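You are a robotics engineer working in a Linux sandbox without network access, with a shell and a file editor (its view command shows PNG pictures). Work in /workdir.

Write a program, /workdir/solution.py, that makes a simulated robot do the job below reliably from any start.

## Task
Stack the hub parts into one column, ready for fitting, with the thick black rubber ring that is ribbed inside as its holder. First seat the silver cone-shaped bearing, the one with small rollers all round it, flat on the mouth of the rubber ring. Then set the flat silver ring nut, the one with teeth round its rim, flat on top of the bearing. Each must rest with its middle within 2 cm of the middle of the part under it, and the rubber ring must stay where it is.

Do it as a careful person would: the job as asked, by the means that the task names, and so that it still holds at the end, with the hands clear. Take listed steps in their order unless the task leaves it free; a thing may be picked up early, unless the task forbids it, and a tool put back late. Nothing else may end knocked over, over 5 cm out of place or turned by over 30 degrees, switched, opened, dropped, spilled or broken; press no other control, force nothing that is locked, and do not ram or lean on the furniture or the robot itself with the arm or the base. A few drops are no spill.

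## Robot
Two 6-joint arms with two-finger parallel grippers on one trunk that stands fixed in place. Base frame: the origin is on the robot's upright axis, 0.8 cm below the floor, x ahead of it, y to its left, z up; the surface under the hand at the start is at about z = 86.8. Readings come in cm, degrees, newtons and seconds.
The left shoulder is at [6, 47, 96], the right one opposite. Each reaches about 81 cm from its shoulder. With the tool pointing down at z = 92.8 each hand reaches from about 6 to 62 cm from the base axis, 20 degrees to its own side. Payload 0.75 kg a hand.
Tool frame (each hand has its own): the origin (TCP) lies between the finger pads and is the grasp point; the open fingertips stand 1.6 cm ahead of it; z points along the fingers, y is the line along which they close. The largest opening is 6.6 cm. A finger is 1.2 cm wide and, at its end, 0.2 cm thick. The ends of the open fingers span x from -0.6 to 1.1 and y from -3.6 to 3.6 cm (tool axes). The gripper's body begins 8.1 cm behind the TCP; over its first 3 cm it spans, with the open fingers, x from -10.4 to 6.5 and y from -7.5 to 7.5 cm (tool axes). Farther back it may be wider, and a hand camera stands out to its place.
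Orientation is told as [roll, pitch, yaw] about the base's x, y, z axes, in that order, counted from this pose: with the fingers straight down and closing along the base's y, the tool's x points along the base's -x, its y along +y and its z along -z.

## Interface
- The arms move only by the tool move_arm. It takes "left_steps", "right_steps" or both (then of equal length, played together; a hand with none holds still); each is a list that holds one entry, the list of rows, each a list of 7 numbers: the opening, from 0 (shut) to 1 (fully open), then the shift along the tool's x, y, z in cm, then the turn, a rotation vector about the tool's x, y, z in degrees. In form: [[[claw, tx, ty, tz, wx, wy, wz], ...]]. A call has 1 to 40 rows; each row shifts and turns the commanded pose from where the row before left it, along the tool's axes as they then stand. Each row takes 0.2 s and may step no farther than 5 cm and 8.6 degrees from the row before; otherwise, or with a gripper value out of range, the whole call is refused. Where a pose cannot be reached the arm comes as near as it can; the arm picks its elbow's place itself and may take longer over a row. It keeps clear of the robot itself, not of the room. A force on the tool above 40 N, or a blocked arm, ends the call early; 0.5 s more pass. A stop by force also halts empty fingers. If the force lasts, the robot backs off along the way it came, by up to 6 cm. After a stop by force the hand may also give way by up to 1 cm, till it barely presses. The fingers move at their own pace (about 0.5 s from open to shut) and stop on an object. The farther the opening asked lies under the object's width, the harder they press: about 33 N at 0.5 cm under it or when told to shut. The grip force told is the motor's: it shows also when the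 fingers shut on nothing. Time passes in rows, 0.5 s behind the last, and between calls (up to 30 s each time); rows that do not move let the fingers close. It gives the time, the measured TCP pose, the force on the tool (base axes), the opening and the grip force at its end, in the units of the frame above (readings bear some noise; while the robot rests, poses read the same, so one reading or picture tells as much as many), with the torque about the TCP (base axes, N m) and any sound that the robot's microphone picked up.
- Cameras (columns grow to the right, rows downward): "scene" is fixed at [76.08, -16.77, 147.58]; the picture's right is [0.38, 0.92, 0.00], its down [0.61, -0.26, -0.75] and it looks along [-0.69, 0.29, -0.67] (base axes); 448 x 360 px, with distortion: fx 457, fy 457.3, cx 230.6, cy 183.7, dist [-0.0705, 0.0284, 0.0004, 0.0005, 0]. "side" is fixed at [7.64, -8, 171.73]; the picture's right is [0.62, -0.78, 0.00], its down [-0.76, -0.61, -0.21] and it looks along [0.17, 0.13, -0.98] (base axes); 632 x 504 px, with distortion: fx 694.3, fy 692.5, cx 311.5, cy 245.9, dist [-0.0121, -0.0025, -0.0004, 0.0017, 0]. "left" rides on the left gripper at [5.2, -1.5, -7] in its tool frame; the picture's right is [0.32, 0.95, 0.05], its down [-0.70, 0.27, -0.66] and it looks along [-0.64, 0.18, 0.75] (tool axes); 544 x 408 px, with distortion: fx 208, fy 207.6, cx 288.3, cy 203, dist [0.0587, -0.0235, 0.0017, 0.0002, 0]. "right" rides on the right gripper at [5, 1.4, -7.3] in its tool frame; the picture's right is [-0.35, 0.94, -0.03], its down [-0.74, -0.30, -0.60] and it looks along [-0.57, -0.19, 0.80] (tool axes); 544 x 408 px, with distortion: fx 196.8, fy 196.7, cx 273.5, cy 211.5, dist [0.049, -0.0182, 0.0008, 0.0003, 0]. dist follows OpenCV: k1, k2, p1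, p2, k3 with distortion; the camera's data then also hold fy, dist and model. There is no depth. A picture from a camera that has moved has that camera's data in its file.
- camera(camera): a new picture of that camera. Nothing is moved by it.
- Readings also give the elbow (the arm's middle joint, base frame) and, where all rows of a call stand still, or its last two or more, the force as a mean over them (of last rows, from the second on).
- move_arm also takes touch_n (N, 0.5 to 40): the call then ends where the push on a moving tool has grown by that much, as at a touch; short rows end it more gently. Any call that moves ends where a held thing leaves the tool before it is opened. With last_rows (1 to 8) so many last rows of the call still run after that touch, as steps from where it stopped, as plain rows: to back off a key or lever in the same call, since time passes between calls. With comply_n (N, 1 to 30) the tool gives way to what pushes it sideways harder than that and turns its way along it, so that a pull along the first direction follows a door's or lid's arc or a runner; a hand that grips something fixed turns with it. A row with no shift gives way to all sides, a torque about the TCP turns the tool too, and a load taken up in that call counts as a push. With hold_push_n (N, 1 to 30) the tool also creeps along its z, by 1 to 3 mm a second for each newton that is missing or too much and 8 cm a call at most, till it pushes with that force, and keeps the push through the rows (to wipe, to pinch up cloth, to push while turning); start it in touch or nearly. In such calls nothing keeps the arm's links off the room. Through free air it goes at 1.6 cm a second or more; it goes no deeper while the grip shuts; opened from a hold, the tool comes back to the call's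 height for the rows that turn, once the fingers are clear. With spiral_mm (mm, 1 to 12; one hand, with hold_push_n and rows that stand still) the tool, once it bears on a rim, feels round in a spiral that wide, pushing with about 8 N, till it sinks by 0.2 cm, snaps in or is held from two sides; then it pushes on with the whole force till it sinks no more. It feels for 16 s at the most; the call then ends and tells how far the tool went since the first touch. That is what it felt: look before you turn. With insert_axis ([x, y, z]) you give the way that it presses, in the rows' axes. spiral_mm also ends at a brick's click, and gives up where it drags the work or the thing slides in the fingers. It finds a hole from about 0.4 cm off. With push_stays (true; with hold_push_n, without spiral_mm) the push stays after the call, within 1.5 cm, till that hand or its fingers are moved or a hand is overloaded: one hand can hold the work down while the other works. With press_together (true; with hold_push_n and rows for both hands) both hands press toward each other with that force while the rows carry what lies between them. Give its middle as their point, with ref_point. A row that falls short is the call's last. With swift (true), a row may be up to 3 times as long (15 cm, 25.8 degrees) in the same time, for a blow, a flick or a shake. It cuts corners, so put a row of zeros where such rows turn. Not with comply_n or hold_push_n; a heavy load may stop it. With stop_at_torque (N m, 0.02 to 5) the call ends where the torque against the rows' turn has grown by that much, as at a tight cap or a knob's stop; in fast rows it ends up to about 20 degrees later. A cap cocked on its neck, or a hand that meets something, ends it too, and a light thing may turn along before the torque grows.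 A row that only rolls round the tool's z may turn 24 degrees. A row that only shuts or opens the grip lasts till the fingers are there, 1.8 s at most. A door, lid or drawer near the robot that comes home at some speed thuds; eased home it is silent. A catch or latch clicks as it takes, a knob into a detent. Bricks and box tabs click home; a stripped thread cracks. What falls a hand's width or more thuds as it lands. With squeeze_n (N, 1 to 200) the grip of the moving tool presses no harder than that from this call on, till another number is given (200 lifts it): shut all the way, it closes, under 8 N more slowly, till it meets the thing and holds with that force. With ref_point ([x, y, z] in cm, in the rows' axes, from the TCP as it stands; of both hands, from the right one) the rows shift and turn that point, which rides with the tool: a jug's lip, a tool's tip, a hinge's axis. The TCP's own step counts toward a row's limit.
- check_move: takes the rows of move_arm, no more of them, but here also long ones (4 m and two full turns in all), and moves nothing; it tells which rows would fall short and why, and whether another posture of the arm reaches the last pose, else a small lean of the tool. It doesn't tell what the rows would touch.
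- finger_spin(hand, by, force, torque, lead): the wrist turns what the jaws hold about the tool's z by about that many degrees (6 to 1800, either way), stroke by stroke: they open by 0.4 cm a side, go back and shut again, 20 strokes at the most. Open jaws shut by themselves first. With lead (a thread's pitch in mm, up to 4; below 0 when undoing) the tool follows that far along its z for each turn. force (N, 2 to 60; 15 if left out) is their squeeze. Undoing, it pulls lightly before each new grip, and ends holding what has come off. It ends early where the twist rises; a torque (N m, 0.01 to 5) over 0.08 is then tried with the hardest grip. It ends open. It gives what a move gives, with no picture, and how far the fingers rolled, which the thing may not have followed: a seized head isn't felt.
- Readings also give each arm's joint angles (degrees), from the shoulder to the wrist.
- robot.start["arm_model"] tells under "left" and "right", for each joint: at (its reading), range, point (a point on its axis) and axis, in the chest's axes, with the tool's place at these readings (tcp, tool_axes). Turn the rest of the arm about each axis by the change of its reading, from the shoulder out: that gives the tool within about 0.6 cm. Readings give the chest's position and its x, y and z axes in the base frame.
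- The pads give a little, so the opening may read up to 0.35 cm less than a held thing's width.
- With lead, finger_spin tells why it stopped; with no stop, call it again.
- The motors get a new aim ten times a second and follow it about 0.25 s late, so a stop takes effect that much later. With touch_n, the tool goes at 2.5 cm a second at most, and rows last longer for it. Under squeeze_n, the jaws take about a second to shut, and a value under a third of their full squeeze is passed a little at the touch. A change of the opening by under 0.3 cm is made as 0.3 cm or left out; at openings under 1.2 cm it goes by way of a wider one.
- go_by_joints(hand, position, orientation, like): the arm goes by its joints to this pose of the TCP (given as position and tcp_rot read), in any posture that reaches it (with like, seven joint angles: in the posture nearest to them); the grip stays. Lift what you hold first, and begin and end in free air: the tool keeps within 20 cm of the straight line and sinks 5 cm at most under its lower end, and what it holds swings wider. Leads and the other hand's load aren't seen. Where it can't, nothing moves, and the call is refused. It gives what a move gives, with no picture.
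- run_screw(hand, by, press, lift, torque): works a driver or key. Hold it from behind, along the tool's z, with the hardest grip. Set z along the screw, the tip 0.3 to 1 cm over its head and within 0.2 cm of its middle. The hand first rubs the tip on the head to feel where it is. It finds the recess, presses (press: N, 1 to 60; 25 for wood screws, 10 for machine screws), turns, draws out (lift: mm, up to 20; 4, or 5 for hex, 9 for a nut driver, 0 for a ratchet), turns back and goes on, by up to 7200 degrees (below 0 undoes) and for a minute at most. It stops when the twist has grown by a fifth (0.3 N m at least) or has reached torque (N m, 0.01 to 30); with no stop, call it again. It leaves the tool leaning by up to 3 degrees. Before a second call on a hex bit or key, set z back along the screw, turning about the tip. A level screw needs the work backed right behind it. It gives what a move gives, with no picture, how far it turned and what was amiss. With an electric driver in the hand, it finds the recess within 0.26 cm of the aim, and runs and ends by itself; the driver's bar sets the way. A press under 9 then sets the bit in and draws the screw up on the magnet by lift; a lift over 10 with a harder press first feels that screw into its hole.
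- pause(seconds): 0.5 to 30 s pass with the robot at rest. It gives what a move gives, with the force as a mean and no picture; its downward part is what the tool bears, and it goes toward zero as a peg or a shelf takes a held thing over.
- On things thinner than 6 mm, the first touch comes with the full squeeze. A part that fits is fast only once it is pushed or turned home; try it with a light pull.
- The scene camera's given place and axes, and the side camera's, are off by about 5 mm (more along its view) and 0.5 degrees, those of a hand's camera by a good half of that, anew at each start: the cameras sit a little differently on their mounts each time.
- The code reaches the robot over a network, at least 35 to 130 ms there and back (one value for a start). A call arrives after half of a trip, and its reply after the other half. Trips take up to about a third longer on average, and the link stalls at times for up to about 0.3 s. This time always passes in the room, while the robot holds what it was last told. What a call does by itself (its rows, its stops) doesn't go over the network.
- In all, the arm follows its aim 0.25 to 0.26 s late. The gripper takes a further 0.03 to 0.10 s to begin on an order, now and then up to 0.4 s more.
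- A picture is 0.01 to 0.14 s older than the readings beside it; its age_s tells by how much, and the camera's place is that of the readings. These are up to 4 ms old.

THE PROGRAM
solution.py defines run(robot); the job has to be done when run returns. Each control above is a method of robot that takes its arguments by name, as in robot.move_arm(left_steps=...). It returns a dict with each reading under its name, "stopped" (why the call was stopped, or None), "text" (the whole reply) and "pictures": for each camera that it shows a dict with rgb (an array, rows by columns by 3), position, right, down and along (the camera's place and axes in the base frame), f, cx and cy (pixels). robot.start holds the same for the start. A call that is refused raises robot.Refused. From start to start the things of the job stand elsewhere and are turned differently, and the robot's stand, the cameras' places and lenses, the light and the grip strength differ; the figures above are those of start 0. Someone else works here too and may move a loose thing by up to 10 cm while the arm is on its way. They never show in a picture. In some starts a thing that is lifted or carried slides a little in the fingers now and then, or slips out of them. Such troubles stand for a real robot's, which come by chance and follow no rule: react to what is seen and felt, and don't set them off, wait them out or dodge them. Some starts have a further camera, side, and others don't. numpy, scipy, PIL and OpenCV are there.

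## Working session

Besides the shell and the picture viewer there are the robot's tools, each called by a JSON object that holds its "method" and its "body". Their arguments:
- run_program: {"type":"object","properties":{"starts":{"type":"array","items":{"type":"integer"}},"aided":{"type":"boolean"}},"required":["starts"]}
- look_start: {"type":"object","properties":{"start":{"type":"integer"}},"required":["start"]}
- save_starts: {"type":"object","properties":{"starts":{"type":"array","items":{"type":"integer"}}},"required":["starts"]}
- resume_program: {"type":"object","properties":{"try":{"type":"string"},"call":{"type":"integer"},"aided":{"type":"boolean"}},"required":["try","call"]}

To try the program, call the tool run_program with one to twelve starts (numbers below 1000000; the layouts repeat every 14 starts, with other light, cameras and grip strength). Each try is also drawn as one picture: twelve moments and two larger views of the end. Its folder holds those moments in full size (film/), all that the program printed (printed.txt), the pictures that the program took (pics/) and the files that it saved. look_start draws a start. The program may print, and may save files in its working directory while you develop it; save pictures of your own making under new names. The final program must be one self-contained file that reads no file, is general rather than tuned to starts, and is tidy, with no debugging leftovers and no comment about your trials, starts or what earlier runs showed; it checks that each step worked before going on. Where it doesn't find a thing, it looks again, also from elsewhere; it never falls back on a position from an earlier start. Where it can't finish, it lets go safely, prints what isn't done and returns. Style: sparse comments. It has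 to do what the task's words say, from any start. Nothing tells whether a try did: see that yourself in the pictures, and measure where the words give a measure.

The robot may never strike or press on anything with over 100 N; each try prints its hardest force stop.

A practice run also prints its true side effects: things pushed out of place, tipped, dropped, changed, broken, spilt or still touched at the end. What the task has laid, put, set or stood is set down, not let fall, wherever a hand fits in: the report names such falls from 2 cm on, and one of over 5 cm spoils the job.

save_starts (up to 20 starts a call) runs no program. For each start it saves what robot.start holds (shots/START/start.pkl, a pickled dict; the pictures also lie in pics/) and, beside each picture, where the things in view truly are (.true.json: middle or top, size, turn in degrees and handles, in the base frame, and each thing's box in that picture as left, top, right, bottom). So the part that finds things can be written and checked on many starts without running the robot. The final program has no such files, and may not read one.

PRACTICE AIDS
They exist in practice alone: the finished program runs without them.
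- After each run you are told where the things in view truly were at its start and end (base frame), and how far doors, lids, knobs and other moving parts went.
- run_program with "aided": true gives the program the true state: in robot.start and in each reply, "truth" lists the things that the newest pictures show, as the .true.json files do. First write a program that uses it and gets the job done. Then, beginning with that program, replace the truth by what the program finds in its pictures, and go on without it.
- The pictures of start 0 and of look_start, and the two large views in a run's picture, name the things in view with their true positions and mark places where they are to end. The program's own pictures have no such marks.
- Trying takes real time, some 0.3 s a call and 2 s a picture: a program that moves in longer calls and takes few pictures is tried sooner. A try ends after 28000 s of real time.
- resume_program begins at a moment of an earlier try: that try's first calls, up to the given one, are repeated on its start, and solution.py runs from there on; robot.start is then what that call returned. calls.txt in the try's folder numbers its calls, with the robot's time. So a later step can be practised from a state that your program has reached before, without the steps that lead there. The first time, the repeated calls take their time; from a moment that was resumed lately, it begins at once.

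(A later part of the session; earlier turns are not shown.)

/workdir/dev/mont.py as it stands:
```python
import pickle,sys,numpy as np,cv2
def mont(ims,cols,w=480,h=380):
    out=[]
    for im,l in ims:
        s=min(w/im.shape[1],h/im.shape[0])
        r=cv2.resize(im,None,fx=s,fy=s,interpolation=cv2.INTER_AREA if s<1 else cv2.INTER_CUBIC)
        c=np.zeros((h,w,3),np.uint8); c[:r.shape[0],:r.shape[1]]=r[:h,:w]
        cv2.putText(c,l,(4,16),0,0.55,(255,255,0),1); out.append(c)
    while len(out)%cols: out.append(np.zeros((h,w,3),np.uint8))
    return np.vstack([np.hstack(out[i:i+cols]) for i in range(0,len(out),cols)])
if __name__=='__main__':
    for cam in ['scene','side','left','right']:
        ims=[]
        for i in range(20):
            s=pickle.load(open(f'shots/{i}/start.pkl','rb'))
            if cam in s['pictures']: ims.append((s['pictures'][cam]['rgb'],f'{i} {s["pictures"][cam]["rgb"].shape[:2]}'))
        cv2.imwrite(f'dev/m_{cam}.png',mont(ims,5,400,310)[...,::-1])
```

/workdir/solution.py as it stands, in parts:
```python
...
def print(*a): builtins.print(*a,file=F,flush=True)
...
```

{"method": "run_program", "body": {"starts": [0], "aided": true}}

```text
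start 0: the program ran to its end; ended at 52 s after 76 calls; force stops 0; side effects: none; picture: runs/004_start0/film.png
truly, at the start (base frame, cm): taper roller bearing middle [34.1, 15.4, 87.6], turned 177.0 degrees; ribbed rubber ring middle [35.0, -0.5, 88.2], turned -94.0 degrees; toothed ring nut middle [34.1, -12.1, 87.4], turned 120.0 degrees; push-fit air connector middle [61.5, -17.0, 88.2], turned 165.0 degrees; rusty stud hook middle [60.8, 9.4, 87.9], turned -121.0 degrees; rusty mounting plate middle [61.7, -10.5, 87.4], turned -58.0 degrees; long guard bracket middle [61.8, 5.8, 87.7], turned -145.0 degrees; adjustable link rod middle [64.1, 2.1, 87.8], turned 129.0 degrees; bolt gauge block middle [54.7, -43.0, 89.3], turned -92.0 degrees; grey mounting plate middle [69.4, -2.9, 87.6], turned 45.0 degrees; rod end middle [69.4, 6.6, 87.6], turned 129.0 degrees; air tube middle [68.9, -24.6, 87.4]; stepped clamp middle [69.1, 25.0, 87.4], turned 23.0 degrees; slide clip middle [72.0, 14.6, 87.3], turned -147.0 degrees; air tube middle [72.9, -24.2, 87.3]; long link strap middle [74.4, -7.8, 86.9], turned -151.0 degrees
truly, at the end (base frame, cm): taper roller bearing middle [33.3, 16.4, 87.6], turned 178.0 degrees; ribbed rubber ring middle [35.0, -0.5, 88.2], turned -94.0 degrees; toothed ring nut middle [33.8, -12.4, 87.4], turned 120.0 degrees; rusty stud hook middle [60.8, 9.4, 87.9], turned -121.0 degrees; push-fit air connector middle [61.5, -17.0, 88.2], turned 165.0 degrees; rusty mounting plate middle [61.7, -10.5, 87.4], turned -58.0 degrees; long guard bracket middle [61.8, 5.8, 87.7], turned -145.0 degrees; adjustable link rod middle [64.1, 2.1, 87.8], turned 129.0 degrees; stepped clamp middle [69.1, 25.0, 87.4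], turned 23.0 degrees; grey mounting plate middle [69.4, -2.9, 87.6], turned 45.0 degrees; bolt gauge block middle [54.7, -43.0, 89.3], turned -92.0 degrees; rod end middle [69.4, 6.6, 87.6], turned 129.0 degrees; air tube middle [68.9, -24.6, 87.4]; slide clip middle [72.0, 14.6, 87.3], turned -147.0 degrees; air tube middle [72.9, -24.2, 87.3]; long link strap middle [74.4, -7.8, 86.9], turned -151.0 degrees
truly, parts that move: parts scale tare button slides from 0 (shut) to 2 (open) mm: -0 at the start, -0 to -0 on the way, -0 at the end
```

```bash
cd /workdir; cat runs/004_start0/out.txt | cut -c1-200 | sed 's/None \[\]//'; cat > dev/pics.py <<'E'
import sys,glob,cv2,os
sys.path.insert(0,'dev')
from mont import mont
d=sys.argv[1]; pat=sys.argv[2] if len(sys.argv)>2 else '*'
fs=sorted(f for p in pat.split(',') for f in glob.glob(f'{d}/pics/{p}.png'))
cols=int(sys.argv[3]) if len(sys.argv)>3 else 4
w=1600//cols
cv2.imwrite('dev/p.png',mont([(cv2.imread(f),os.path.basename(f)[:-4]) for f in fs],cols,w,w*3//4))
E
python3 dev/pics.py runs/004_start0 '*left,*right'
```

```text
move [0. 0. 0.] 0.8 [32.81, 13.42, 104.58] [0.7, 0.5, -0.1] [-4.5, 6.3, -4.2] 6.59 0.0 
{'stopped': None, 'text': 'taken', 'taken': ''}
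move [0. 0. 0.] 1.6 [32.81, 13.42, 104.58] [0.7, 0.5, -0.1] [-4.2, 5.9, -4.3] 6.59 0.0 
move [ 1.29  1.98 -5.78] 3.0 [34.08, 15.29, 98.55] [1.1, 1.0, 0.0] [10.6, -11.9, 4.5] 6.59 0.0 
move [0.02 0.11 0.25] 3.8 [34.16, 15.37, 98.51] [1.1, 1.0, 0.0] [7.3, -10.1, -0.2] 6.59 0.1 
move [-0.06  0.03  0.29] 4.5 [34.09, 15.43, 98.51] [1.3, 1.1, 0.0] [6.7, -6.8, -2.8] 6.59 0.0 
  cam left [('taper ro', [34.1, 15.4, 87.6], 0), ('ribbed r', [35.0, -0.5, 88.2], 0), ('toothed ', [34.1, -12.1, 87.4], 0)]
move [ 0.01 -0.03 -4.71] 5.8 [33.98, 15.56, 95.3] [0.1, 0.1, 0.0] [2.8, -4.2, 8.0] 6.59 0.1 
move [ 0.12 -0.16 -1.5 ] 6.5 [34.12, 15.39, 93.85] [0.0, 0.0, 0.0] [2.1, -3.1, 7.6] 6.59 0.1 
move [-0.02  0.01 -0.05] 7.3 [34.12, 15.4, 93.69] [0.1, 0.1, 0.0] [-1.1, 0.6, 4.4] 6.59 0.1 
  cam left [('taper ro', [34.1, 15.4, 87.6], 0), ('ribbed r', [35.0, -0.5, 88.2], 0), ('toothed ', [34.1, -12.1, 87.4], 0)]
move [-0.02  0.   -2.89] 8.4 [34.15, 15.32, 90.94] [0.1, 0.0, 0.0] [3.6, -3.0, 5.9] 6.59 0.0 
move [-0.05  0.08 -0.14] 9.1 [34.14, 15.38, 90.73] [0.1, 0.1, 0.0] [3.0, -3.0, 6.5] 6.59 0.0 
move [-0.04  0.02  0.07] 9.9 [34.13, 15.4, 90.71] [0.1, 0.1, 0.0] [3.9, -4.3, 6.5] 6.59 0.0 
  cam left [('taper ro', [34.1, 15.4, 87.6], 0), ('ribbed r', [35.0, -0.5, 88.2], 0), ('toothed ', [34.1, -12.1, 87.4], 0)]
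  cam scene [('taper ro', [34.1, 15.4, 87.6], 0), ('ribbed r', [35.0, -0.5, 88.2], 0), ('toothed ', [34.1, -12.1, 87.4], 0)]
  cam side [('taper ro', [34.1, 15.4, 87.6], 0), ('ribbed r', [35.0, -0.5, 88.2], 0), ('toothed ', [34.1, -12.1, 87.4], 0)]
move [ 0.   0.  -0.3] 10.9 [34.12, 15.4, 90.58] [0.1, 0.0, 0.0] [3.6, -3.5, 6.5] 6.59 0.1 
move [ 0.   0.  -0.3] 11.7 [34.09, 15.41, 90.3] [0.0, 0.0, 0.0] [3.2, -3.1, 6.5] 6.59 0.1 
move [ 0.   0.  -0.3] 12.4 [34.08, 15.43, 89.98] [0.1, 0.0, 0.0] [3.3, -3.5, 6.0] 6.59 0.1 
move [ 0.   0.  -0.3] 13.2 [34.04, 15.48, 89.68] [0.0, 0.0, 0.0] [3.0, -3.0, 6.9] 6.59 0.2 
move [ 0.   0.  -0.3] 14.0 [34.05, 15.43, 89.38] [0.0, 0.0, 0.0] [3.8, -3.1, 6.1] 6.59 0.1 
move [ 0.   0.  -0.3] 14.8 [34.04, 15.44, 89.1] [0.0, 0.0, 0.0] [3.6, -2.0, 7.9] 6.59 0.0 
move [ 0.   0.  -0.3] 15.5 [34.06, 15.43, 88.76] [0.0, 0.0, 0.0] [3.0, -3.8, 6.7] 6.59 0.1 
move [ 0.   0.  -0.3] 16.3 [34.05, 15.43, 88.5] [0.0, 0.0, 0.0] [3.3, -2.8, 9.8] 6.59 0.0 
move [ 0.   0.  -0.3] 17.1 [34.08, 15.4, 88.49] [-0.1, -0.1, -0.3] [5.0, -6.6, 16.1] 6.51 0.0 
  cam left [('taper ro', [34.1, 15.4, 87.6], 0), ('ribbed r', [35.0, -0.5, 88.2], 0), ('toothed ', [34.1, -12.1, 87.4], 0)]
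move [0.  0.  0.5] 17.9 [34.07, 15.42, 88.49] [-0.1, -0.1, -0.3] [0.6, -1.1, 7.6] 6.55 0.0 
move [0. 0. 0.] 19.3 [34.08, 15.42, 88.49] [-0.1, -0.1, -0.2] [6.7, -8.0, 9.3] 4.4 33.0 
  cam left [('taper ro', [34.1, 15.5, 87.6], 0), ('ribbed r', [35.0, -0.5, 88.2], 0), ('toothed ', [34.1, -12.1, 87.4], 0)]
move [0. 0. 3.] 20.9 [33.66, 15.91, 89.6] [1.9, 1.7, -0.2] [-2.3, 1.3, -11.0] 4.4 33.1 
  cam left [('taper ro', [33.6, 16.0, 88.7], 3), ('ribbed r', [35.0, -0.5, 88.2], 0), ('toothed ', [34.1, -12.1, 87.4], 0)]
  cam scene [('taper ro', [33.6, 16.0, 88.7], 3), ('ribbed r', [35.0, -0.5, 88.2], 0), ('toothed ', [34.1, -12.1, 87.4], 0)]
move [ 0.  0. -4.] 22.2 [33.69, 15.88, 89.6] [1.8, 1.6, -0.2] [-3.4, 2.1, -1.9] 4.4 32.9 stopped in row 3 (left hand): the force on the tool changed by as much as was asked; the commanded pose now lie
time: 22.2
left_position: [33.69, 15.88, 89.6]
left_tcp_rot: [1.8, 1.6, -0.2]
left_wrist_force: [-3.4, 2.1, -1.9]
left_torque: [-0.32, -0.3, 0.01]
left_opening: 4.4
left_gripper_force: 32.9
left_joint angles: [48.3, 19.0, 0.0, 96.3, 0.0, 67.1, 48.1]
left_elbow: [16.21, 35.51, 122.4]
right_position: 
  cam left [('taper ro', [33.7, 16.0, 88.7], 2), ('ribbed r', [35.0, -0.5, 88.2], 0), ('toothed ', [34.1, -12.1, 87.4], 0)]
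move [0. 0. 0.] 23.6 [33.69, 15.88, 89.6] [1.8, 1.6, -0.2] [1.0, -1.6, -0.1] 6.59 0.0 
move [ 0.  0. 12.] 25.4 [34.02, 15.54, 100.38] [3.1, 2.7, -0.1] [-1.4, 2.0, -9.2] 6.59 0.1 
  cam left [('taper ro', [33.3, 16.4, 87.6], 0), ('ribbed r', [35.0, -0.5, 88.2], 0), ('toothed ', [34.1, -12.1, 87.4], 0)]
move [0. 0. 0.] 26.3 [33.42, -11.86, 104.68] [-0.7, 0.3, 0.1] [-4.2, -6.1, -4.8] 6.59 0.0 
move [0. 0. 0.] 27.0 [33.42, -11.86, 104.68] [-0.7, 0.3, 0.1] [-3.4, -7.1, -5.0] 6.59 0.0 
move [ 0.68 -0.24 -5.88] 28.2 [34.0, -12.08, 99.8] [-0.1, -0.1, 0.0] [0.2, 0.8, 6.4] 6.59 0.1 
move [ 0.1  -0.02 -1.  ] 29.0 [34.04, -12.09, 98.7] [-0.1, -0.1, 0.0] [0.5, 1.5, 6.0] 6.59 0.1 
move [ 0.06 -0.01  0.1 ] 29.8 [34.05, -12.12, 98.58] [-0.2, 0.0, 0.0] [-3.5, -3.5, 3.0] 6.59 0.1 
  cam right [('taper ro', [33.3, 16.4, 87.6], 0), ('ribbed r', [35.0, -0.5, 88.2], 0), ('toothed ', [34.1, -12.1, 87.4], 0)]
move [ 0.05  0.02 -4.78] 31.0 [34.28, -12.02, 94.07] [-0.1, -0.1, 0.0] [-0.6, 1.9, 5.9] 6.59 0.0 
move [-0.18 -0.08 -0.27] 31.8 [34.18, -12.14, 93.62] [-0.2, 0.0, 0.0] [1.9, 1.7, 4.7] 6.59 0.1 
move [-0.08  0.04  0.18] 32.5 [34.18, -12.15, 93.61] [-0.2, 0.0, 0.0] [0.1, 0.3, 3.1] 6.59 0.1 
  cam right [('taper ro', [33.3, 16.4, 87.6], 0), ('ribbed r', [35.0, -0.5, 88.2], 0), ('toothed ', [34.1, -12.1, 87.4], 0)]
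move [-0.08  0.05 -2.81] 33.6 [34.15, -12.14, 90.98] [-0.1, -0.1, 0.0] [1.9, 0.7, 5.1] 6.59 0.1 
move [-0.05  0.04 -0.18] 34.4 [34.15, -12.15, 90.82] [-0.1, -0.1, 0.0] [1.2, 1.2, 5.4] 6.59 0.1 
move [-0.05  0.05 -0.02] 35.1 [34.04, -12.1, 90.78] [-0.1, -0.1, 0.0] [2.2, 1.7, 6.0] 6.59 0.1 
  cam right [('taper ro', [33.3, 16.4, 87.6], 0), ('ribbed r', [35.0, -0.5, 88.2], 0), ('toothed ', [34.1, -12.1, 87.4], 0)]
  cam scene [('taper ro', [33.3, 16.4, 87.6], 0), ('ribbed r', [35.0, -0.5, 88.2], 0), ('toothed ', [34.1, -12.1, 87.4], 0)]
  cam side [('taper ro', [33.3, 16.4, 87.6], 0), ('ribbed r', [35.0, -0.5, 88.2], 0), ('toothed ', [34.1, -12.1, 87.4], 0)]
move [ 0.   0.  -0.3] 36.1 [34.02, -12.07, 90.54] [-0.1, -0.1, 0.0] [3.1, 0.8, 6.8] 6.59 0.1 
move [ 0.   0.  -0.3] 36.9 [34.0, -12.12, 90.32] [-0.1, -0.1, 0.0] [1.7, 1.2, 4.8] 6.59 0.0 
move [ 0.   0.  -0.3] 37.7 [33.99, -12.0, 89.94] [-0.1, -0.1, 0.0] [1.8, 1.2, 5.8] 6.59 0.0 
move [ 0.   0.  -0.3] 38.4 [34.03, -12.02, 89.66] [-0.1, -0.1, 0.0] [1.0, 1.4, 5.9] 6.59 0.1 
move [ 0.   0.  -0.3] 39.2 [34.0, -12.01, 89.3] [-0.1, -0.1, 0.0] [1.6, 0.8, 6.0] 6.59 0.0 
move [ 0.   0.  -0.3] 40.0 [34.03, -12.03, 89.08] [-0.1, -0.1, 0.0] [1.3, 1.5, 6.8] 6.59 0.1 
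move [ 0.   0.  -0.3] 40.8 [33.93, -12.11, 88.7] [-0.1, -0.1, 0.0] [1.2, 1.3, 6.2] 6.59 0.0 
move [ 0.   0.  -0.3] 41.5 [33.96, -12.06, 88.57] [0.0, -0.2, 0.0] [0.8, 0.8, 8.4] 6.59 0.0 
move [ 0.   0.  -0.3] 42.3 [33.99, -12.02, 88.56] [0.1, -0.3, 0.3] [0.0, 0.9, 14.0] 6.55 0.1 
move [ 0.   0.  -0.3] 43.1 [34.02, -12.0, 88.52] [0.2, -0.3, 0.5] [1.6, 1.2, 19.6] 6.47 0.1 
  cam right [('taper ro', [33.3, 16.4, 87.6], 0), ('ribbed r', [35.0, -0.5, 88.2], 0), ('toothed ', [34.1, -12.1, 87.4], 0)]
move [0.  0.  0.5] 43.9 [34.02, -12.01, 88.53] [0.2, -0.3, 0.5] [1.4, -1.7, 12.3] 6.51 0.3 
move [0. 0. 0.] 45.3 [33.96, -11.92, 88.53] [0.3, -0.3, 0.1] [-0.4, 1.3, 7.4] 4.25 33.2 
  cam right [('taper ro', [33.3, 16.4, 87.6], 0), ('ribbed r', [35.0, -0.5, 88.2], 0), ('toothed ', [34.1, -12.0, 87.4], 0)]
move [0. 0. 3.] 47.0 [33.67, -12.35, 89.41] [-1.7, 1.4, 0.1] [-0.9, 0.1, -8.2] 4.25 32.9 
  cam right [('taper ro', [33.3, 16.4, 87.6], 0), ('ribbed r', [35.0, -0.5, 88.2], 0), ('toothed ', [33.8, -12.5, 88.3], 3)]
  cam scene [('taper ro', [33.3, 16.4, 87.6], 0), ('ribbed r', [35.0, -0.5, 88.2], 0), ('toothed ', [33.8, -12.5, 88.3], 3)]
move [ 0.  0. -4.] 48.3 [33.81, -12.13, 89.34] [-1.1, 0.8, 0.1] [3.3, 2.7, -0.4] 4.25 33.1 stopped in row 3 (right hand): the force on the tool changed by as much as was asked; the commanded pose now 

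  cam right [('taper ro', [33.3, 16.4, 87.6], 0), ('ribbed r', [35.0, -0.5, 88.2], 0), ('toothed ', [33.9, -12.3, 88.2], 2)]
move [0. 0. 0.] 49.8 [33.82, -12.14, 89.11] [-0.9, 0.7, 0.1] [7.1, 8.3, -0.4] 6.59 0.0 
move [ 0.  0. 12.] 51.6 [33.83, -12.14, 100.01] [-1.9, 1.5, 0.1] [0.8, 2.0, -7.9] 6.59 0.0 
  cam right [('taper ro', [33.3, 16.4, 87.6], 0), ('ribbed r', [35.0, -0.5, 88.2], 0), ('toothed ', [33.8, -12.4, 87.4], 0)]
```

View /workdir/dev/p.png

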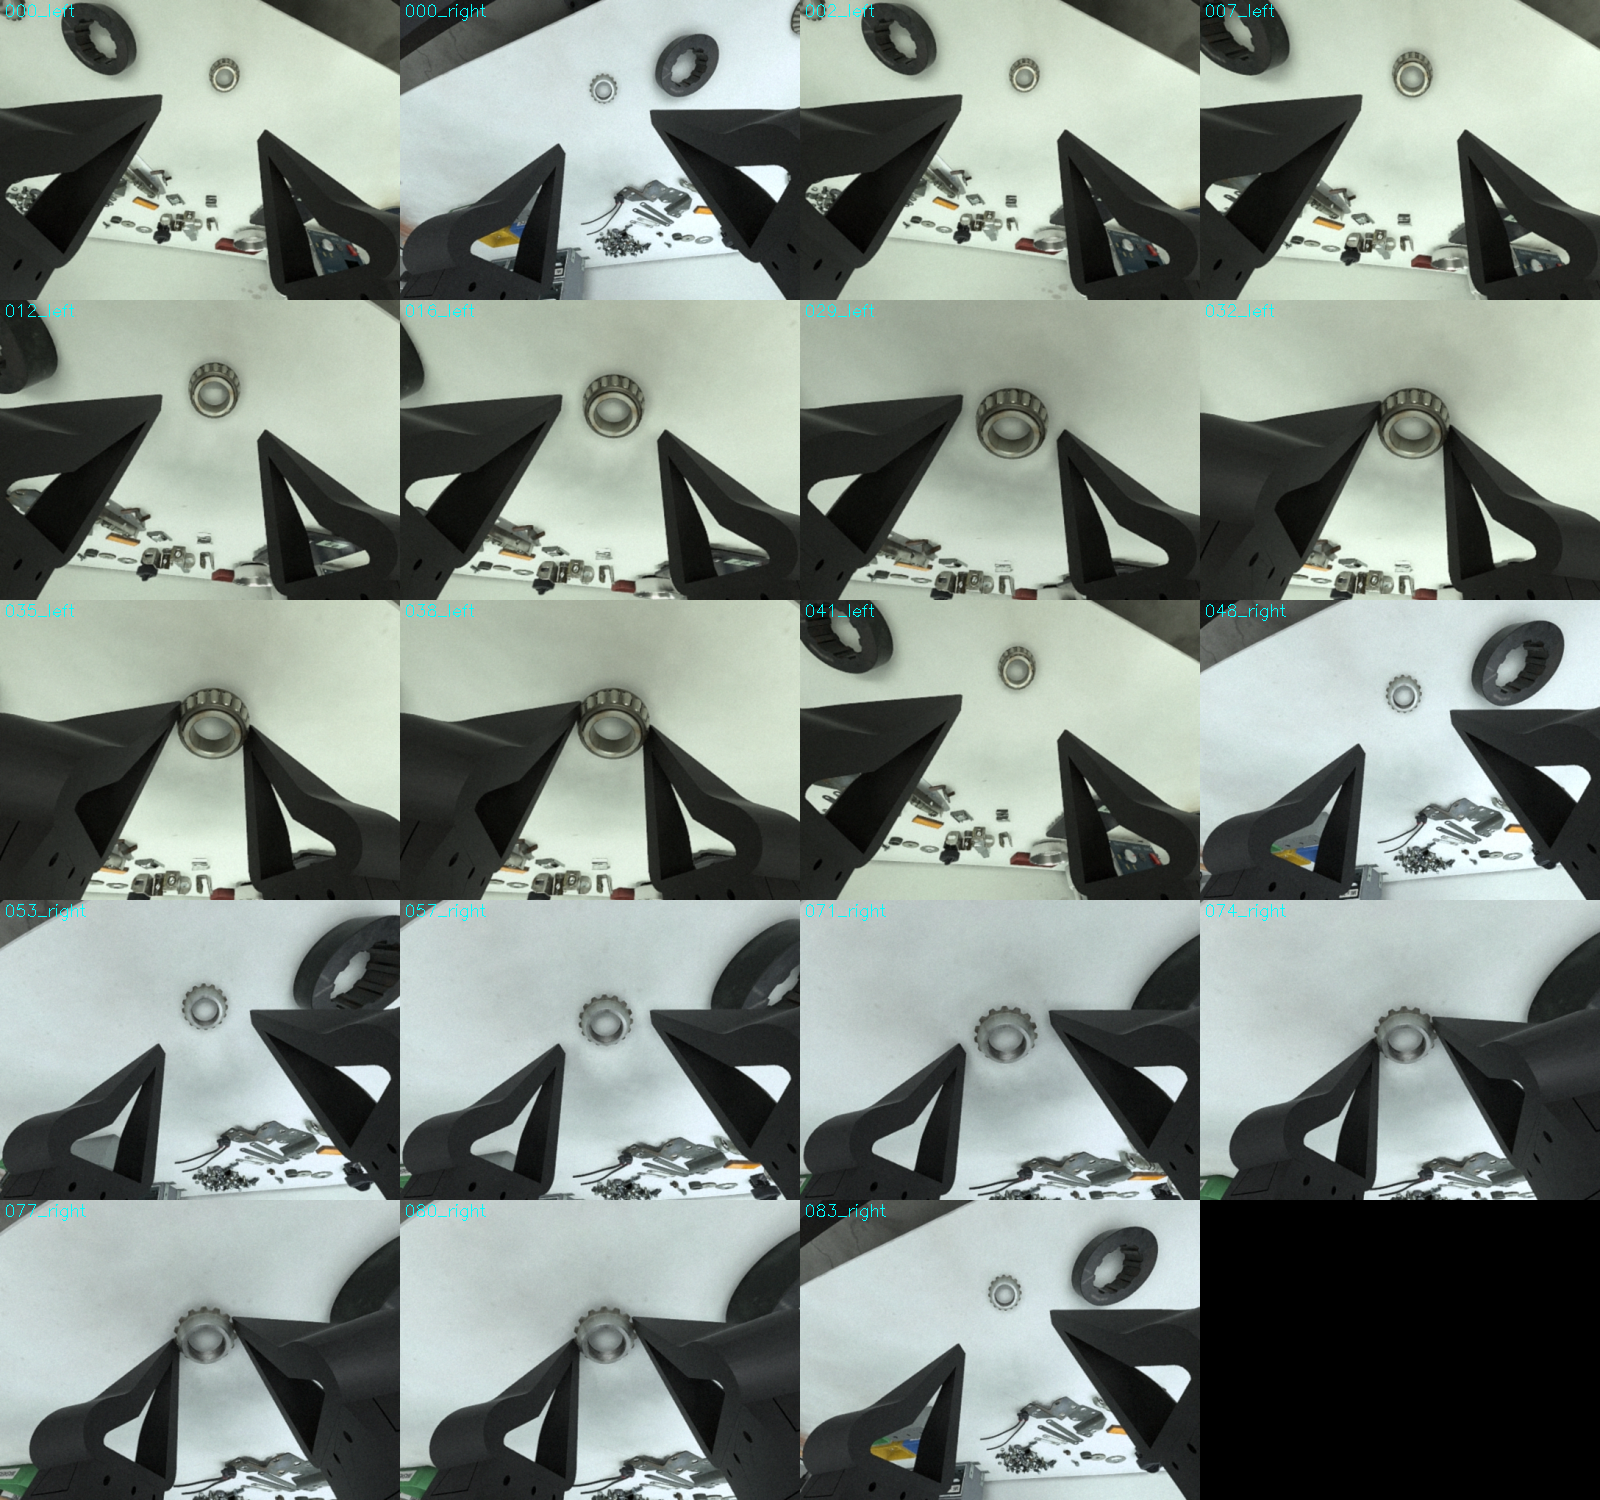

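```bash
cd /workdir; python3 -c "
import cv2,numpy as np
d='runs/004_start0/pics/'
L=[('029_left',289,168,60),('007_left',288,102,40),('071_right',279,183,60),('048_right',277,128,40)]
o=[cv2.resize(cv2.imread(d+f+'.png')[y-r:y+r,x-r:x+r],(600,600),interpolation=cv2.INTER_CUBIC) for f,x,y,r in L]
cv2.imwrite('dev/p.png',np.vstack([np.hstack(o[:2]),np.hstack(o[2:])]))
"; grep -o "stopped in row.*" runs/004_start0/out.txt | head -1; python3 -c "
import pickle,json,glob,numpy as np
from scipy.spatial.transform import Rotation as Rot
R0=np.diag([-1.,1,-1])
S=set()
A={'left':[],'right':[]}
for i in range(40):
    s=pickle.load(open(f'shots/{i}/start.pkl','rb'))
    for t in json.load(open(f'shots/{i}/pics/000_side.true.json'))['things']:
        if t['name'][:5] in ('taper','ribbe','tooth'): S.add((t['name'],tuple(t['size']),t['tilt']))
    for h in A:
        p=s['pictures'][h]; R=Rot.from_euler('xyz',s[h+'_tcp_rot'],degrees=True).as_matrix()@R0
        A[h].append([*(R.T@(p['position']-s[h+'_position'])),*(R.T@p['along']),p['f'],*s[h+'_tcp_rot'],*s[h+'_position']])
    S|={(c,p['model']) for c,p in s['pictures'].items()}
print(S)
np.set_printoptions(precision=2,suppress=True,linewidth=150)
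for h in A: print(np.min(A[h],0));print(np.max(A[h],0))
"
```

```text
stopped in row 3 (left hand): the force on the tool changed by as much as was asked; the commanded pose now lies on the row's line, as far along as the tool got []
{('ribbed rubber ring', (7.1, 7.1, 2.8), 0), ('side', 'radial'), ('left', 'radial'), ('taper roller bearing', (4.6, 4.5, 1.5), 0), ('toothed ring nut', (4.4, 4.4, 1.1), 0), ('scene', 'radial'), ('right', 'radial')}
[  4.68  -1.9   -7.34  -0.65   0.08   0.75 141.6   -1.6    0.2   -0.1   26.4    7.2  102.24]
[  5.81  -0.64  -6.74  -0.51   0.22   0.85 229.8    0.7    1.6    0.1   42.23  74.21 116.14]
[  4.47   0.73  -7.34  -0.63  -0.23   0.75 147.2   -0.9    0.3   -0.1   25.85 -19.2  102.75]
[  5.81   1.84  -6.72  -0.5   -0.08   0.85 240.3   -0.4    0.6    0.2   34.5    0.93 112.81]
```

View /workdir/dev/p.png

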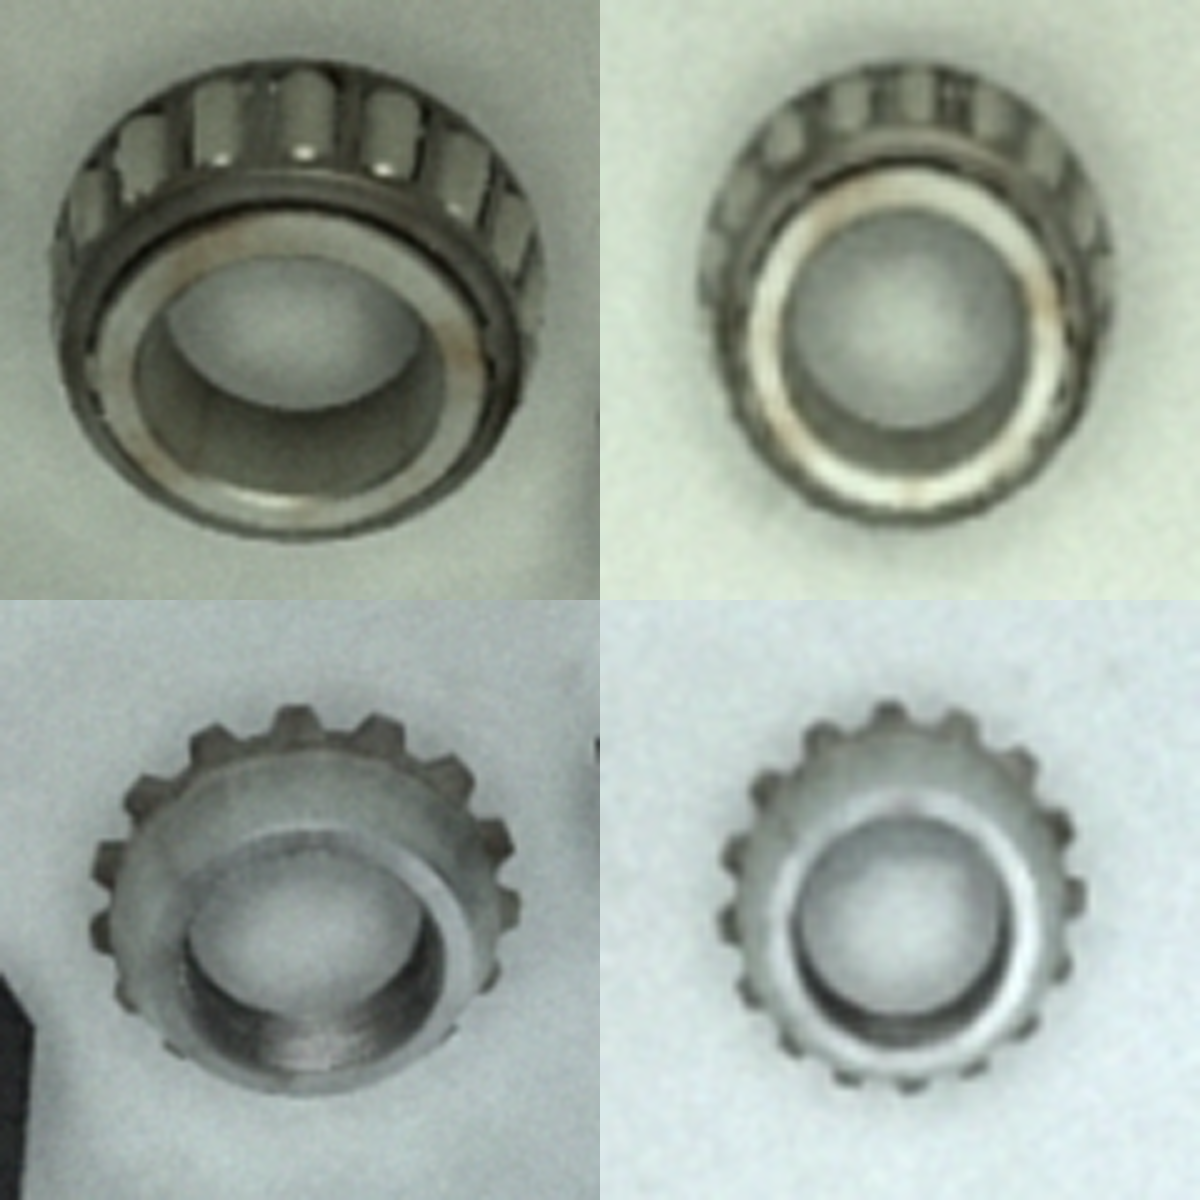

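```bash
cd /workdir; cat > solution.py <<'E'
import numpy as np, pickle, builtins
from scipy.spatial.transform import Rotation as Rot
F=open('out.txt','w')
def print(*a): builtins.print(*a,file=F,flush=True)
np.set_printoptions(precision=2,suppress=True)
R0=np.diag([-1.,1,-1])
UP=np.array([0,0,1.])
LOG=[]
class Arm:
    def __init__(s,robot,h):
        s.robot,s.h=robot,h
        s.read(robot.start); s.pc,s.Rc=s.p.copy(),s.R.copy(); s.claw=1
        s.sh=np.array([6,47 if h=='left' else -47,96.])
        s.bias=np.zeros(3); s.rb=np.zeros(3)
    def read(s,r):
        s.r=r; h=s.h
        s.p=np.array(r[h+'_position'],float); s.R=Rot.from_euler('xyz',r[h+'_tcp_rot'],degrees=True).as_matrix()@R0
        s.f=np.array(r[h+'_wrist_force']); s.open=r[h+'_opening']
    def go(s,p,R,step=2.5,learn=False,hold=0,**kw):
        pt=p+s.bias; Rt=Rot.from_rotvec(s.rb).as_matrix()@R
        w=Rot.from_matrix(s.Rc.T@Rt).as_rotvec(); d=pt-s.pc
        n=int(min(38,max(1,np.ceil(np.linalg.norm(d)/step),np.ceil(np.degrees(np.linalg.norm(w))/7))))
        rows=[];Rk=s.Rc
        for k in range(n):
            rows.append([float(x) for x in (s.claw,*(Rk.T@d/n),*np.degrees(w/n))]); Rk=Rk@Rot.from_rotvec(w/n).as_matrix()
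        rows+=[[float(s.claw),0,0,0,0,0,0]]*hold
        s.read(s.robot.move_arm(**{s.h+'_steps':[rows]},**kw)); s.pc,s.Rc=pt,Rt
        e=s.p-p; er=Rot.from_matrix(s.R@R.T).as_rotvec()
        u=p-s.sh; u[2]=0; u/=np.linalg.norm(u); B=np.array([u,np.cross(UP,u),UP])
        print(s.h,'at',s.p,'err',B@e,B@np.degrees(er),'f',B@s.f,s.r.get(s.h+'_mean force',[0,0,''])[2],'op',s.open,s.r['stopped'] or '')
        if learn: s.bias-=e*0.8; s.rb-=er*0.8
    def cam(s,tag,c=None):
        c=c or s.h
        q=s.robot.camera(camera=c); T={t['name']:t for t in q['truth']}
        LOG.append(dict(tag=tag,cam=c,h=s.h,p=s.p,R=s.R,open=s.open,q=s.r[s.h+'_joint angles'],pic=q['pictures'][c],truth=T))
        print('  cam',tag,c,[(t['name'][:5],t['centre'],t['tilt']) for t in q['truth'] if t['name'][:5] in('taper','tooth','ribbe')])
        return T
    def orient(s,p,lean):
        u=p-s.sh; yaw=np.arctan2(u[1],u[0])
        return Rot.from_euler('yz',[-np.radians(lean),yaw]).as_matrix()@R0
    def lean(s,p):
        for a in range(0,50):
            if np.linalg.norm(p-21.6*s.orient(p,a)[:,2]-s.sh)<59.3: return a
        return 50
    def touch(s,p,R):
        f0=None
        for k in range(16):
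            p=p-0.2*UP; s.go(p,R,hold=2)
            f=s.r[s.h+'_mean force'][2]
            if f0 is None: f0=f
            if f>f0+3 and s.p[2]-p[2]>0.3: break
        return p
def run(robot):
    T={t['name']:t for t in robot.start['truth']}
    arms={h:Arm(robot,h) for h in ('left','right')}
    ring=np.array(T['ribbed rubber ring']['centre']); zt=T['ribbed rubber ring']['foot_top_z'][0]
    def park(a):
        p=np.array([30,np.sign(a.sh[1])*32,zt+20]); a.go(p,a.orient(p,0),4); a.cam('park')
    park(arms['right'])
    for h,name,top in (('left','taper roller bearing',2.8),('right','toothed ring nut',4.3)):
        a=arms[h]
        c=np.array([*T[name]['centre'][:2],zt]); g=np.array([*ring[:2],zt+top])
        lean=max(a.lean(c+2*UP),a.lean(g+2*UP)); print('LEAN',h,lean)
        tip=np.array([0.25*min(1,lean/20),0,1.6])
        R=a.orient(c,lean); u=c-a.sh; u[2]=0; u/=np.linalg.norm(u)
        for z in (16,9,5,3,2):
            a.go(c+z*UP-R@tip-u*max(0,z-5)*0.4,R,learn=z<9); T.update(a.cam('down%d'%z)); c[:2]=T[name]['centre'][:2]
        a.go(c+1*UP-R@tip,R,learn=True)
        p=a.touch(c+UP-R@tip,R); a.cam('touch')
        a.claw=0; a.go(p,R,hold=2); a.cam('shut')
        a.go(p+(top+4)*UP,R,1.5); a.cam('lift')
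        R=a.orient(g,lean)
        a.go(g+3.5*UP-R@tip,R); T.update(a.cam('over'))
        if a.open>3:
            for z in (2,1.3,0.7):
                a.go(g+z*UP-R@tip,R,learn=True); T.update(a.cam('over%.1f'%z))
                tip=a.R.T@(np.array([*T[name]['centre'][:2],(a.p+a.R@tip)[2]])-a.p)
            p=a.touch(g+0.7*UP-R@tip,R); a.cam('set')
        else: p=g+3.5*UP-R@tip
        a.claw=1; a.go(p,R,hold=2); a.cam('open')
        u=g-a.sh; u[2]=0; u/=np.linalg.norm(u)
        a.go(p+5*UP-u,R,1.5); a.cam('up5')
        a.go(p+12*UP-4*u,R); a.cam('up12')
        park(a); a.cam('done','scene'); a.cam('done','side')
    pickle.dump(LOG,open('log.pkl','wb'))
E
```

```text
(no output)
```

{"method": "run_program", "body": {"starts": [3,8,9,12], "aided": true}}

```text
start 3: the program ran to its end; ended at 82 s after 98 calls; force stops 1, the hardest at 40 N; side effects: none; picture: runs/005_start3/film.png
truly, at the start (base frame, cm): taper roller bearing middle [38.5, 14.7, 87.3], turned 11.0 degrees; ribbed rubber ring middle [37.1, 1.9, 88.0], turned 80.0 degrees; toothed ring nut middle [52.9, -5.4, 87.1], turned 82.0 degrees; push-fit air connector middle [65.1, -14.7, 87.9], turned 166.0 degrees; rusty mounting plate middle [65.2, -8.2, 87.2], turned -58.0 degrees; long guard bracket middle [63.2, 7.8, 87.5], turned -142.0 degrees; bolt gauge block middle [54.6, -41.4, 89.1], turned -92.0 degrees; adjustable link rod middle [67.5, 4.4, 87.6], turned 130.0 degrees; rusty stud hook middle [67.0, 15.3, 87.7], turned -159.0 degrees; parts scale tare button middle [58.8, 45.0, 88.5], slid to -0.0 (shut 0.0, open 0.2); air tube middle [72.5, -22.3, 87.1]; grey mounting plate middle [73.7, -0.3, 87.4], turned 56.0 degrees; stepped clamp middle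 [70.1, 22.6, 87.2], turned 30.0 degrees
truly, at the end (base frame, cm): taper roller bearing middle [37.2, 1.8, 90.1], turned 1.0 degrees; ribbed rubber ring middle [37.2, 2.1, 88.0], turned 82.0 degrees; toothed ring nut middle [37.2, 2.1, 91.4], turned 99.0 degrees; bolt gauge block middle [54.6, -41.4, 89.1], turned -92.0 degrees; parts scale tare button middle [58.8, 45.0, 88.5], slid to -0.0 (shut 0.0, open 0.2); sorting tray middle [58.9, -57.2, 88.3], turned -89.0 degrees; push-fit air connector middle [65.1, -14.7, 87.9], turned 166.0 degrees; rusty stud hook middle [67.0, 15.3, 87.7], turned -159.0 degrees
truly, parts that move: parts scale tare button slides from 0 (shut) to 2 (open) mm: -0 at the start, -0 to -0 on the way, -0 at the end

start 8: the program ran to its end; ended at 64 s after 82 calls; force stops 0; side effects: none; picture: runs/005_start8/film.png
truly, at the start (base frame, cm): taper roller bearing middle [28.4, 24.1, 86.8], turned 35.0 degrees; ribbed rubber ring middle [36.7, 13.1, 87.5], turned -61.0 degrees; toothed ring nut middle [44.3, -12.5, 86.6], turned 166.0 degrees; parts scale tare button middle [55.2, 43.2, 88.0], slid to -0.0 (shut 0.0, open 0.2); rusty stud hook middle [60.0, 19.6, 87.2], turned -126.0 degrees; parts scale middle [57.5, 53.2, 87.0], turned -46.0 degrees; stepped clamp middle [68.2, 27.5, 86.7], turned 22.0 degrees; long guard bracket middle [61.7, 11.5, 87.0], turned -138.0 degrees; rusty mounting plate middle [63.7, -4.7, 86.7], turned -51.0 degrees; push-fit air connector middle [64.4, -11.2, 87.4], turned 173.0 degrees; adjustable link rod middle [64.4, 8.2, 87.1], turned 137.0 degrees; channel bracket middle [72.9, 35.7, 87.9], turned 88.0 degrees; slide clip middle [71.9, 21.0, 86.6],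 turned -162.0 degrees; rod end middle [69.2, 13.2, 86.8], turned 137.0 degrees; tall panel bracket middle [77.3, 30.2, 87.9], turned -126.0 degrees
truly, at the end (base frame, cm): taper roller bearing middle [36.6, 13.1, 89.6], turned 34.0 degrees; ribbed rubber ring middle [36.7, 13.1, 87.5], turned -61.0 degrees; toothed ring nut middle [47.3, -10.1, 86.6], turned 94.0 degrees; parts scale tare button middle [55.2, 43.2, 88.0], slid to -0.0 (shut 0.0, open 0.2); rusty stud hook middle [60.0, 19.6, 87.2], turned -126.0 degrees; bolt gauge block middle [62.0, -40.7, 88.6], turned -84.0 degrees; parts scale middle [57.5, 53.2, 87.0], turned -46.0 degrees; stepped clamp middle [68.2, 27.5, 86.7], turned 22.0 degrees; long guard bracket middle [61.7, 11.5, 87.0], turned -138.0 degrees; push-fit air connector middle [64.4, -11.2, 87.4], turned 173.0 degrees; sorting tray middle [63.4, -54.1, 87.8], turned -82.0 degrees
truly, parts that move: parts scale tare button slides from 0 (shut) to 2 (open) mm: -0 at the start, -0 to -0 on the way, -0 at the end

start 9: the program ran to its end; ended at 74 s after 92 calls; force stops 1, the hardest at 40 N; side effects: none; picture: runs/005_start9/film.png
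truly, at the start (base frame, cm): taper roller bearing middle [46.6, 18.4, 86.1], turned 2.0 degrees; ribbed rubber ring middle [44.4, -2.1, 86.8], turned -152.0 degrees; toothed ring nut middle [48.1, -15.2, 86.0], turned 146.0 degrees; rusty mounting plate middle [63.2, -19.5, 86.0], turned -62.0 degrees; push-fit air connector middle [62.6, -26.0, 86.8], turned 162.0 degrees; rusty stud hook middle [62.1, 0.3, 86.5], turned -109.0 degrees; long guard bracket middle [63.4, -3.9, 86.3], turned -147.0 degrees; adjustable link rod middle [66.3, -7.0, 86.4], turned 126.0 degrees; parts scale tare button middle [59.0, 35.6, 87.3], slid to -0.0 (shut 0.0, open 0.2); stepped clamp middle [69.1, 10.8, 86.0], turned -7.0 degrees; grey mounting plate middle [73.8, -13.6, 86.2], turned 67.0 degrees
truly, at the end (base frame, cm): taper roller bearing middle [43.6, -0.9, 89.0], turned -13.0 degrees; ribbed rubber ring middle [43.7, -1.5, 86.8], turned -154.0 degrees; toothed ring nut middle [44.6, -3.0, 89.7], turned 162.0 degrees; parts scale tare button middle [59.0, 35.6, 87.3], slid to -0.0 (shut 0.0, open 0.2); bolt gauge block middle [54.8, -54.6, 87.9], turned -95.0 degrees; push-fit air connector middle [62.6, -26.0, 86.8], turned 162.0 degrees; parts scale middle [68.7, 38.8, 86.3], turned -104.0 degrees; rusty mounting plate middle [63.2, -19.5, 86.0], turned -62.0 degrees; stepped clamp middle [69.1, 10.8, 86.0], turned -7.0 degrees; rusty stud hook middle [62.1, 0.3, 86.5], turned -109.0 degrees; scouring pad middle [45.4, 68.6, 85.9]; air tube middle [69.6, -34.0, 86.0]
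truly, parts that move: parts scale tare button slides from 0 (shut) to 2 (open) mm: -0 at the start, -0 to -0 on the way, -0 at the end

start 12: the program ran to its end; ended at 80 s after 95 calls; force stops 0; side effects: none; picture: runs/005_start12/film.png
truly, at the start (base frame, cm): taper roller bearing middle [36.6, 24.0, 86.9], turned -146.0 degrees; ribbed rubber ring middle [34.7, 8.1, 87.5], turned 124.0 degrees; toothed ring nut middle [46.4, -14.1, 86.7], turned 171.0 degrees; parts scale tare button middle [54.5, 51.2, 88.1], slid to -0.0 (shut 0.0, open 0.2); rusty stud hook middle [62.1, 20.1, 87.3], turned -111.0 degrees; stepped clamp middle [71.6, 31.9, 86.8], turned -4.0 degrees; long guard bracket middle [65.4, 12.9, 87.0], turned -140.0 degrees; parts scale middle [64.1, 54.7, 87.0], turned -103.0 degrees; slide clip middle [74.8, 22.5, 86.6], turned -142.0 degrees; adjustable link rod middle [68.0, 9.4, 87.1], turned 134.0 degrees; rod end middle [72.9, 14.3, 86.9], turned 134.0 degrees; amber reflector middle [78.9, 18.5, 86.5], turned -142.0 degrees; tall panel bracket middle [83.1, 31.9, 87.9], turned -143.0 degrees
truly, at the end (base frame, cm): taper roller bearing middle [34.7, 8.1, 89.7], turned -162.0 degrees; ribbed rubber ring middle [34.7, 8.2, 87.5], turned 125.0 degrees; toothed ring nut middle [34.8, 8.4, 91.0], turned -162.0 degrees; bolt gauge block middle [61.6, -32.6, 88.6], turned -139.0 degrees; parts scale tare button middle [54.5, 51.2, 88.1], slid to -0.0 (shut 0.0, open 0.2); rusty stud hook middle [62.1, 20.1, 87.3], turned -111.0 degrees; sorting tray middle [64.3, -52.7, 87.9], turned -84.0 degrees; long guard bracket middle [65.4, 12.9, 87.0], turned -140.0 degrees
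truly, parts that move: parts scale tare button slides from 0 (shut) to 2 (open) mm: -0 at the start, -0 to -0 on the way, -0 at the end
```

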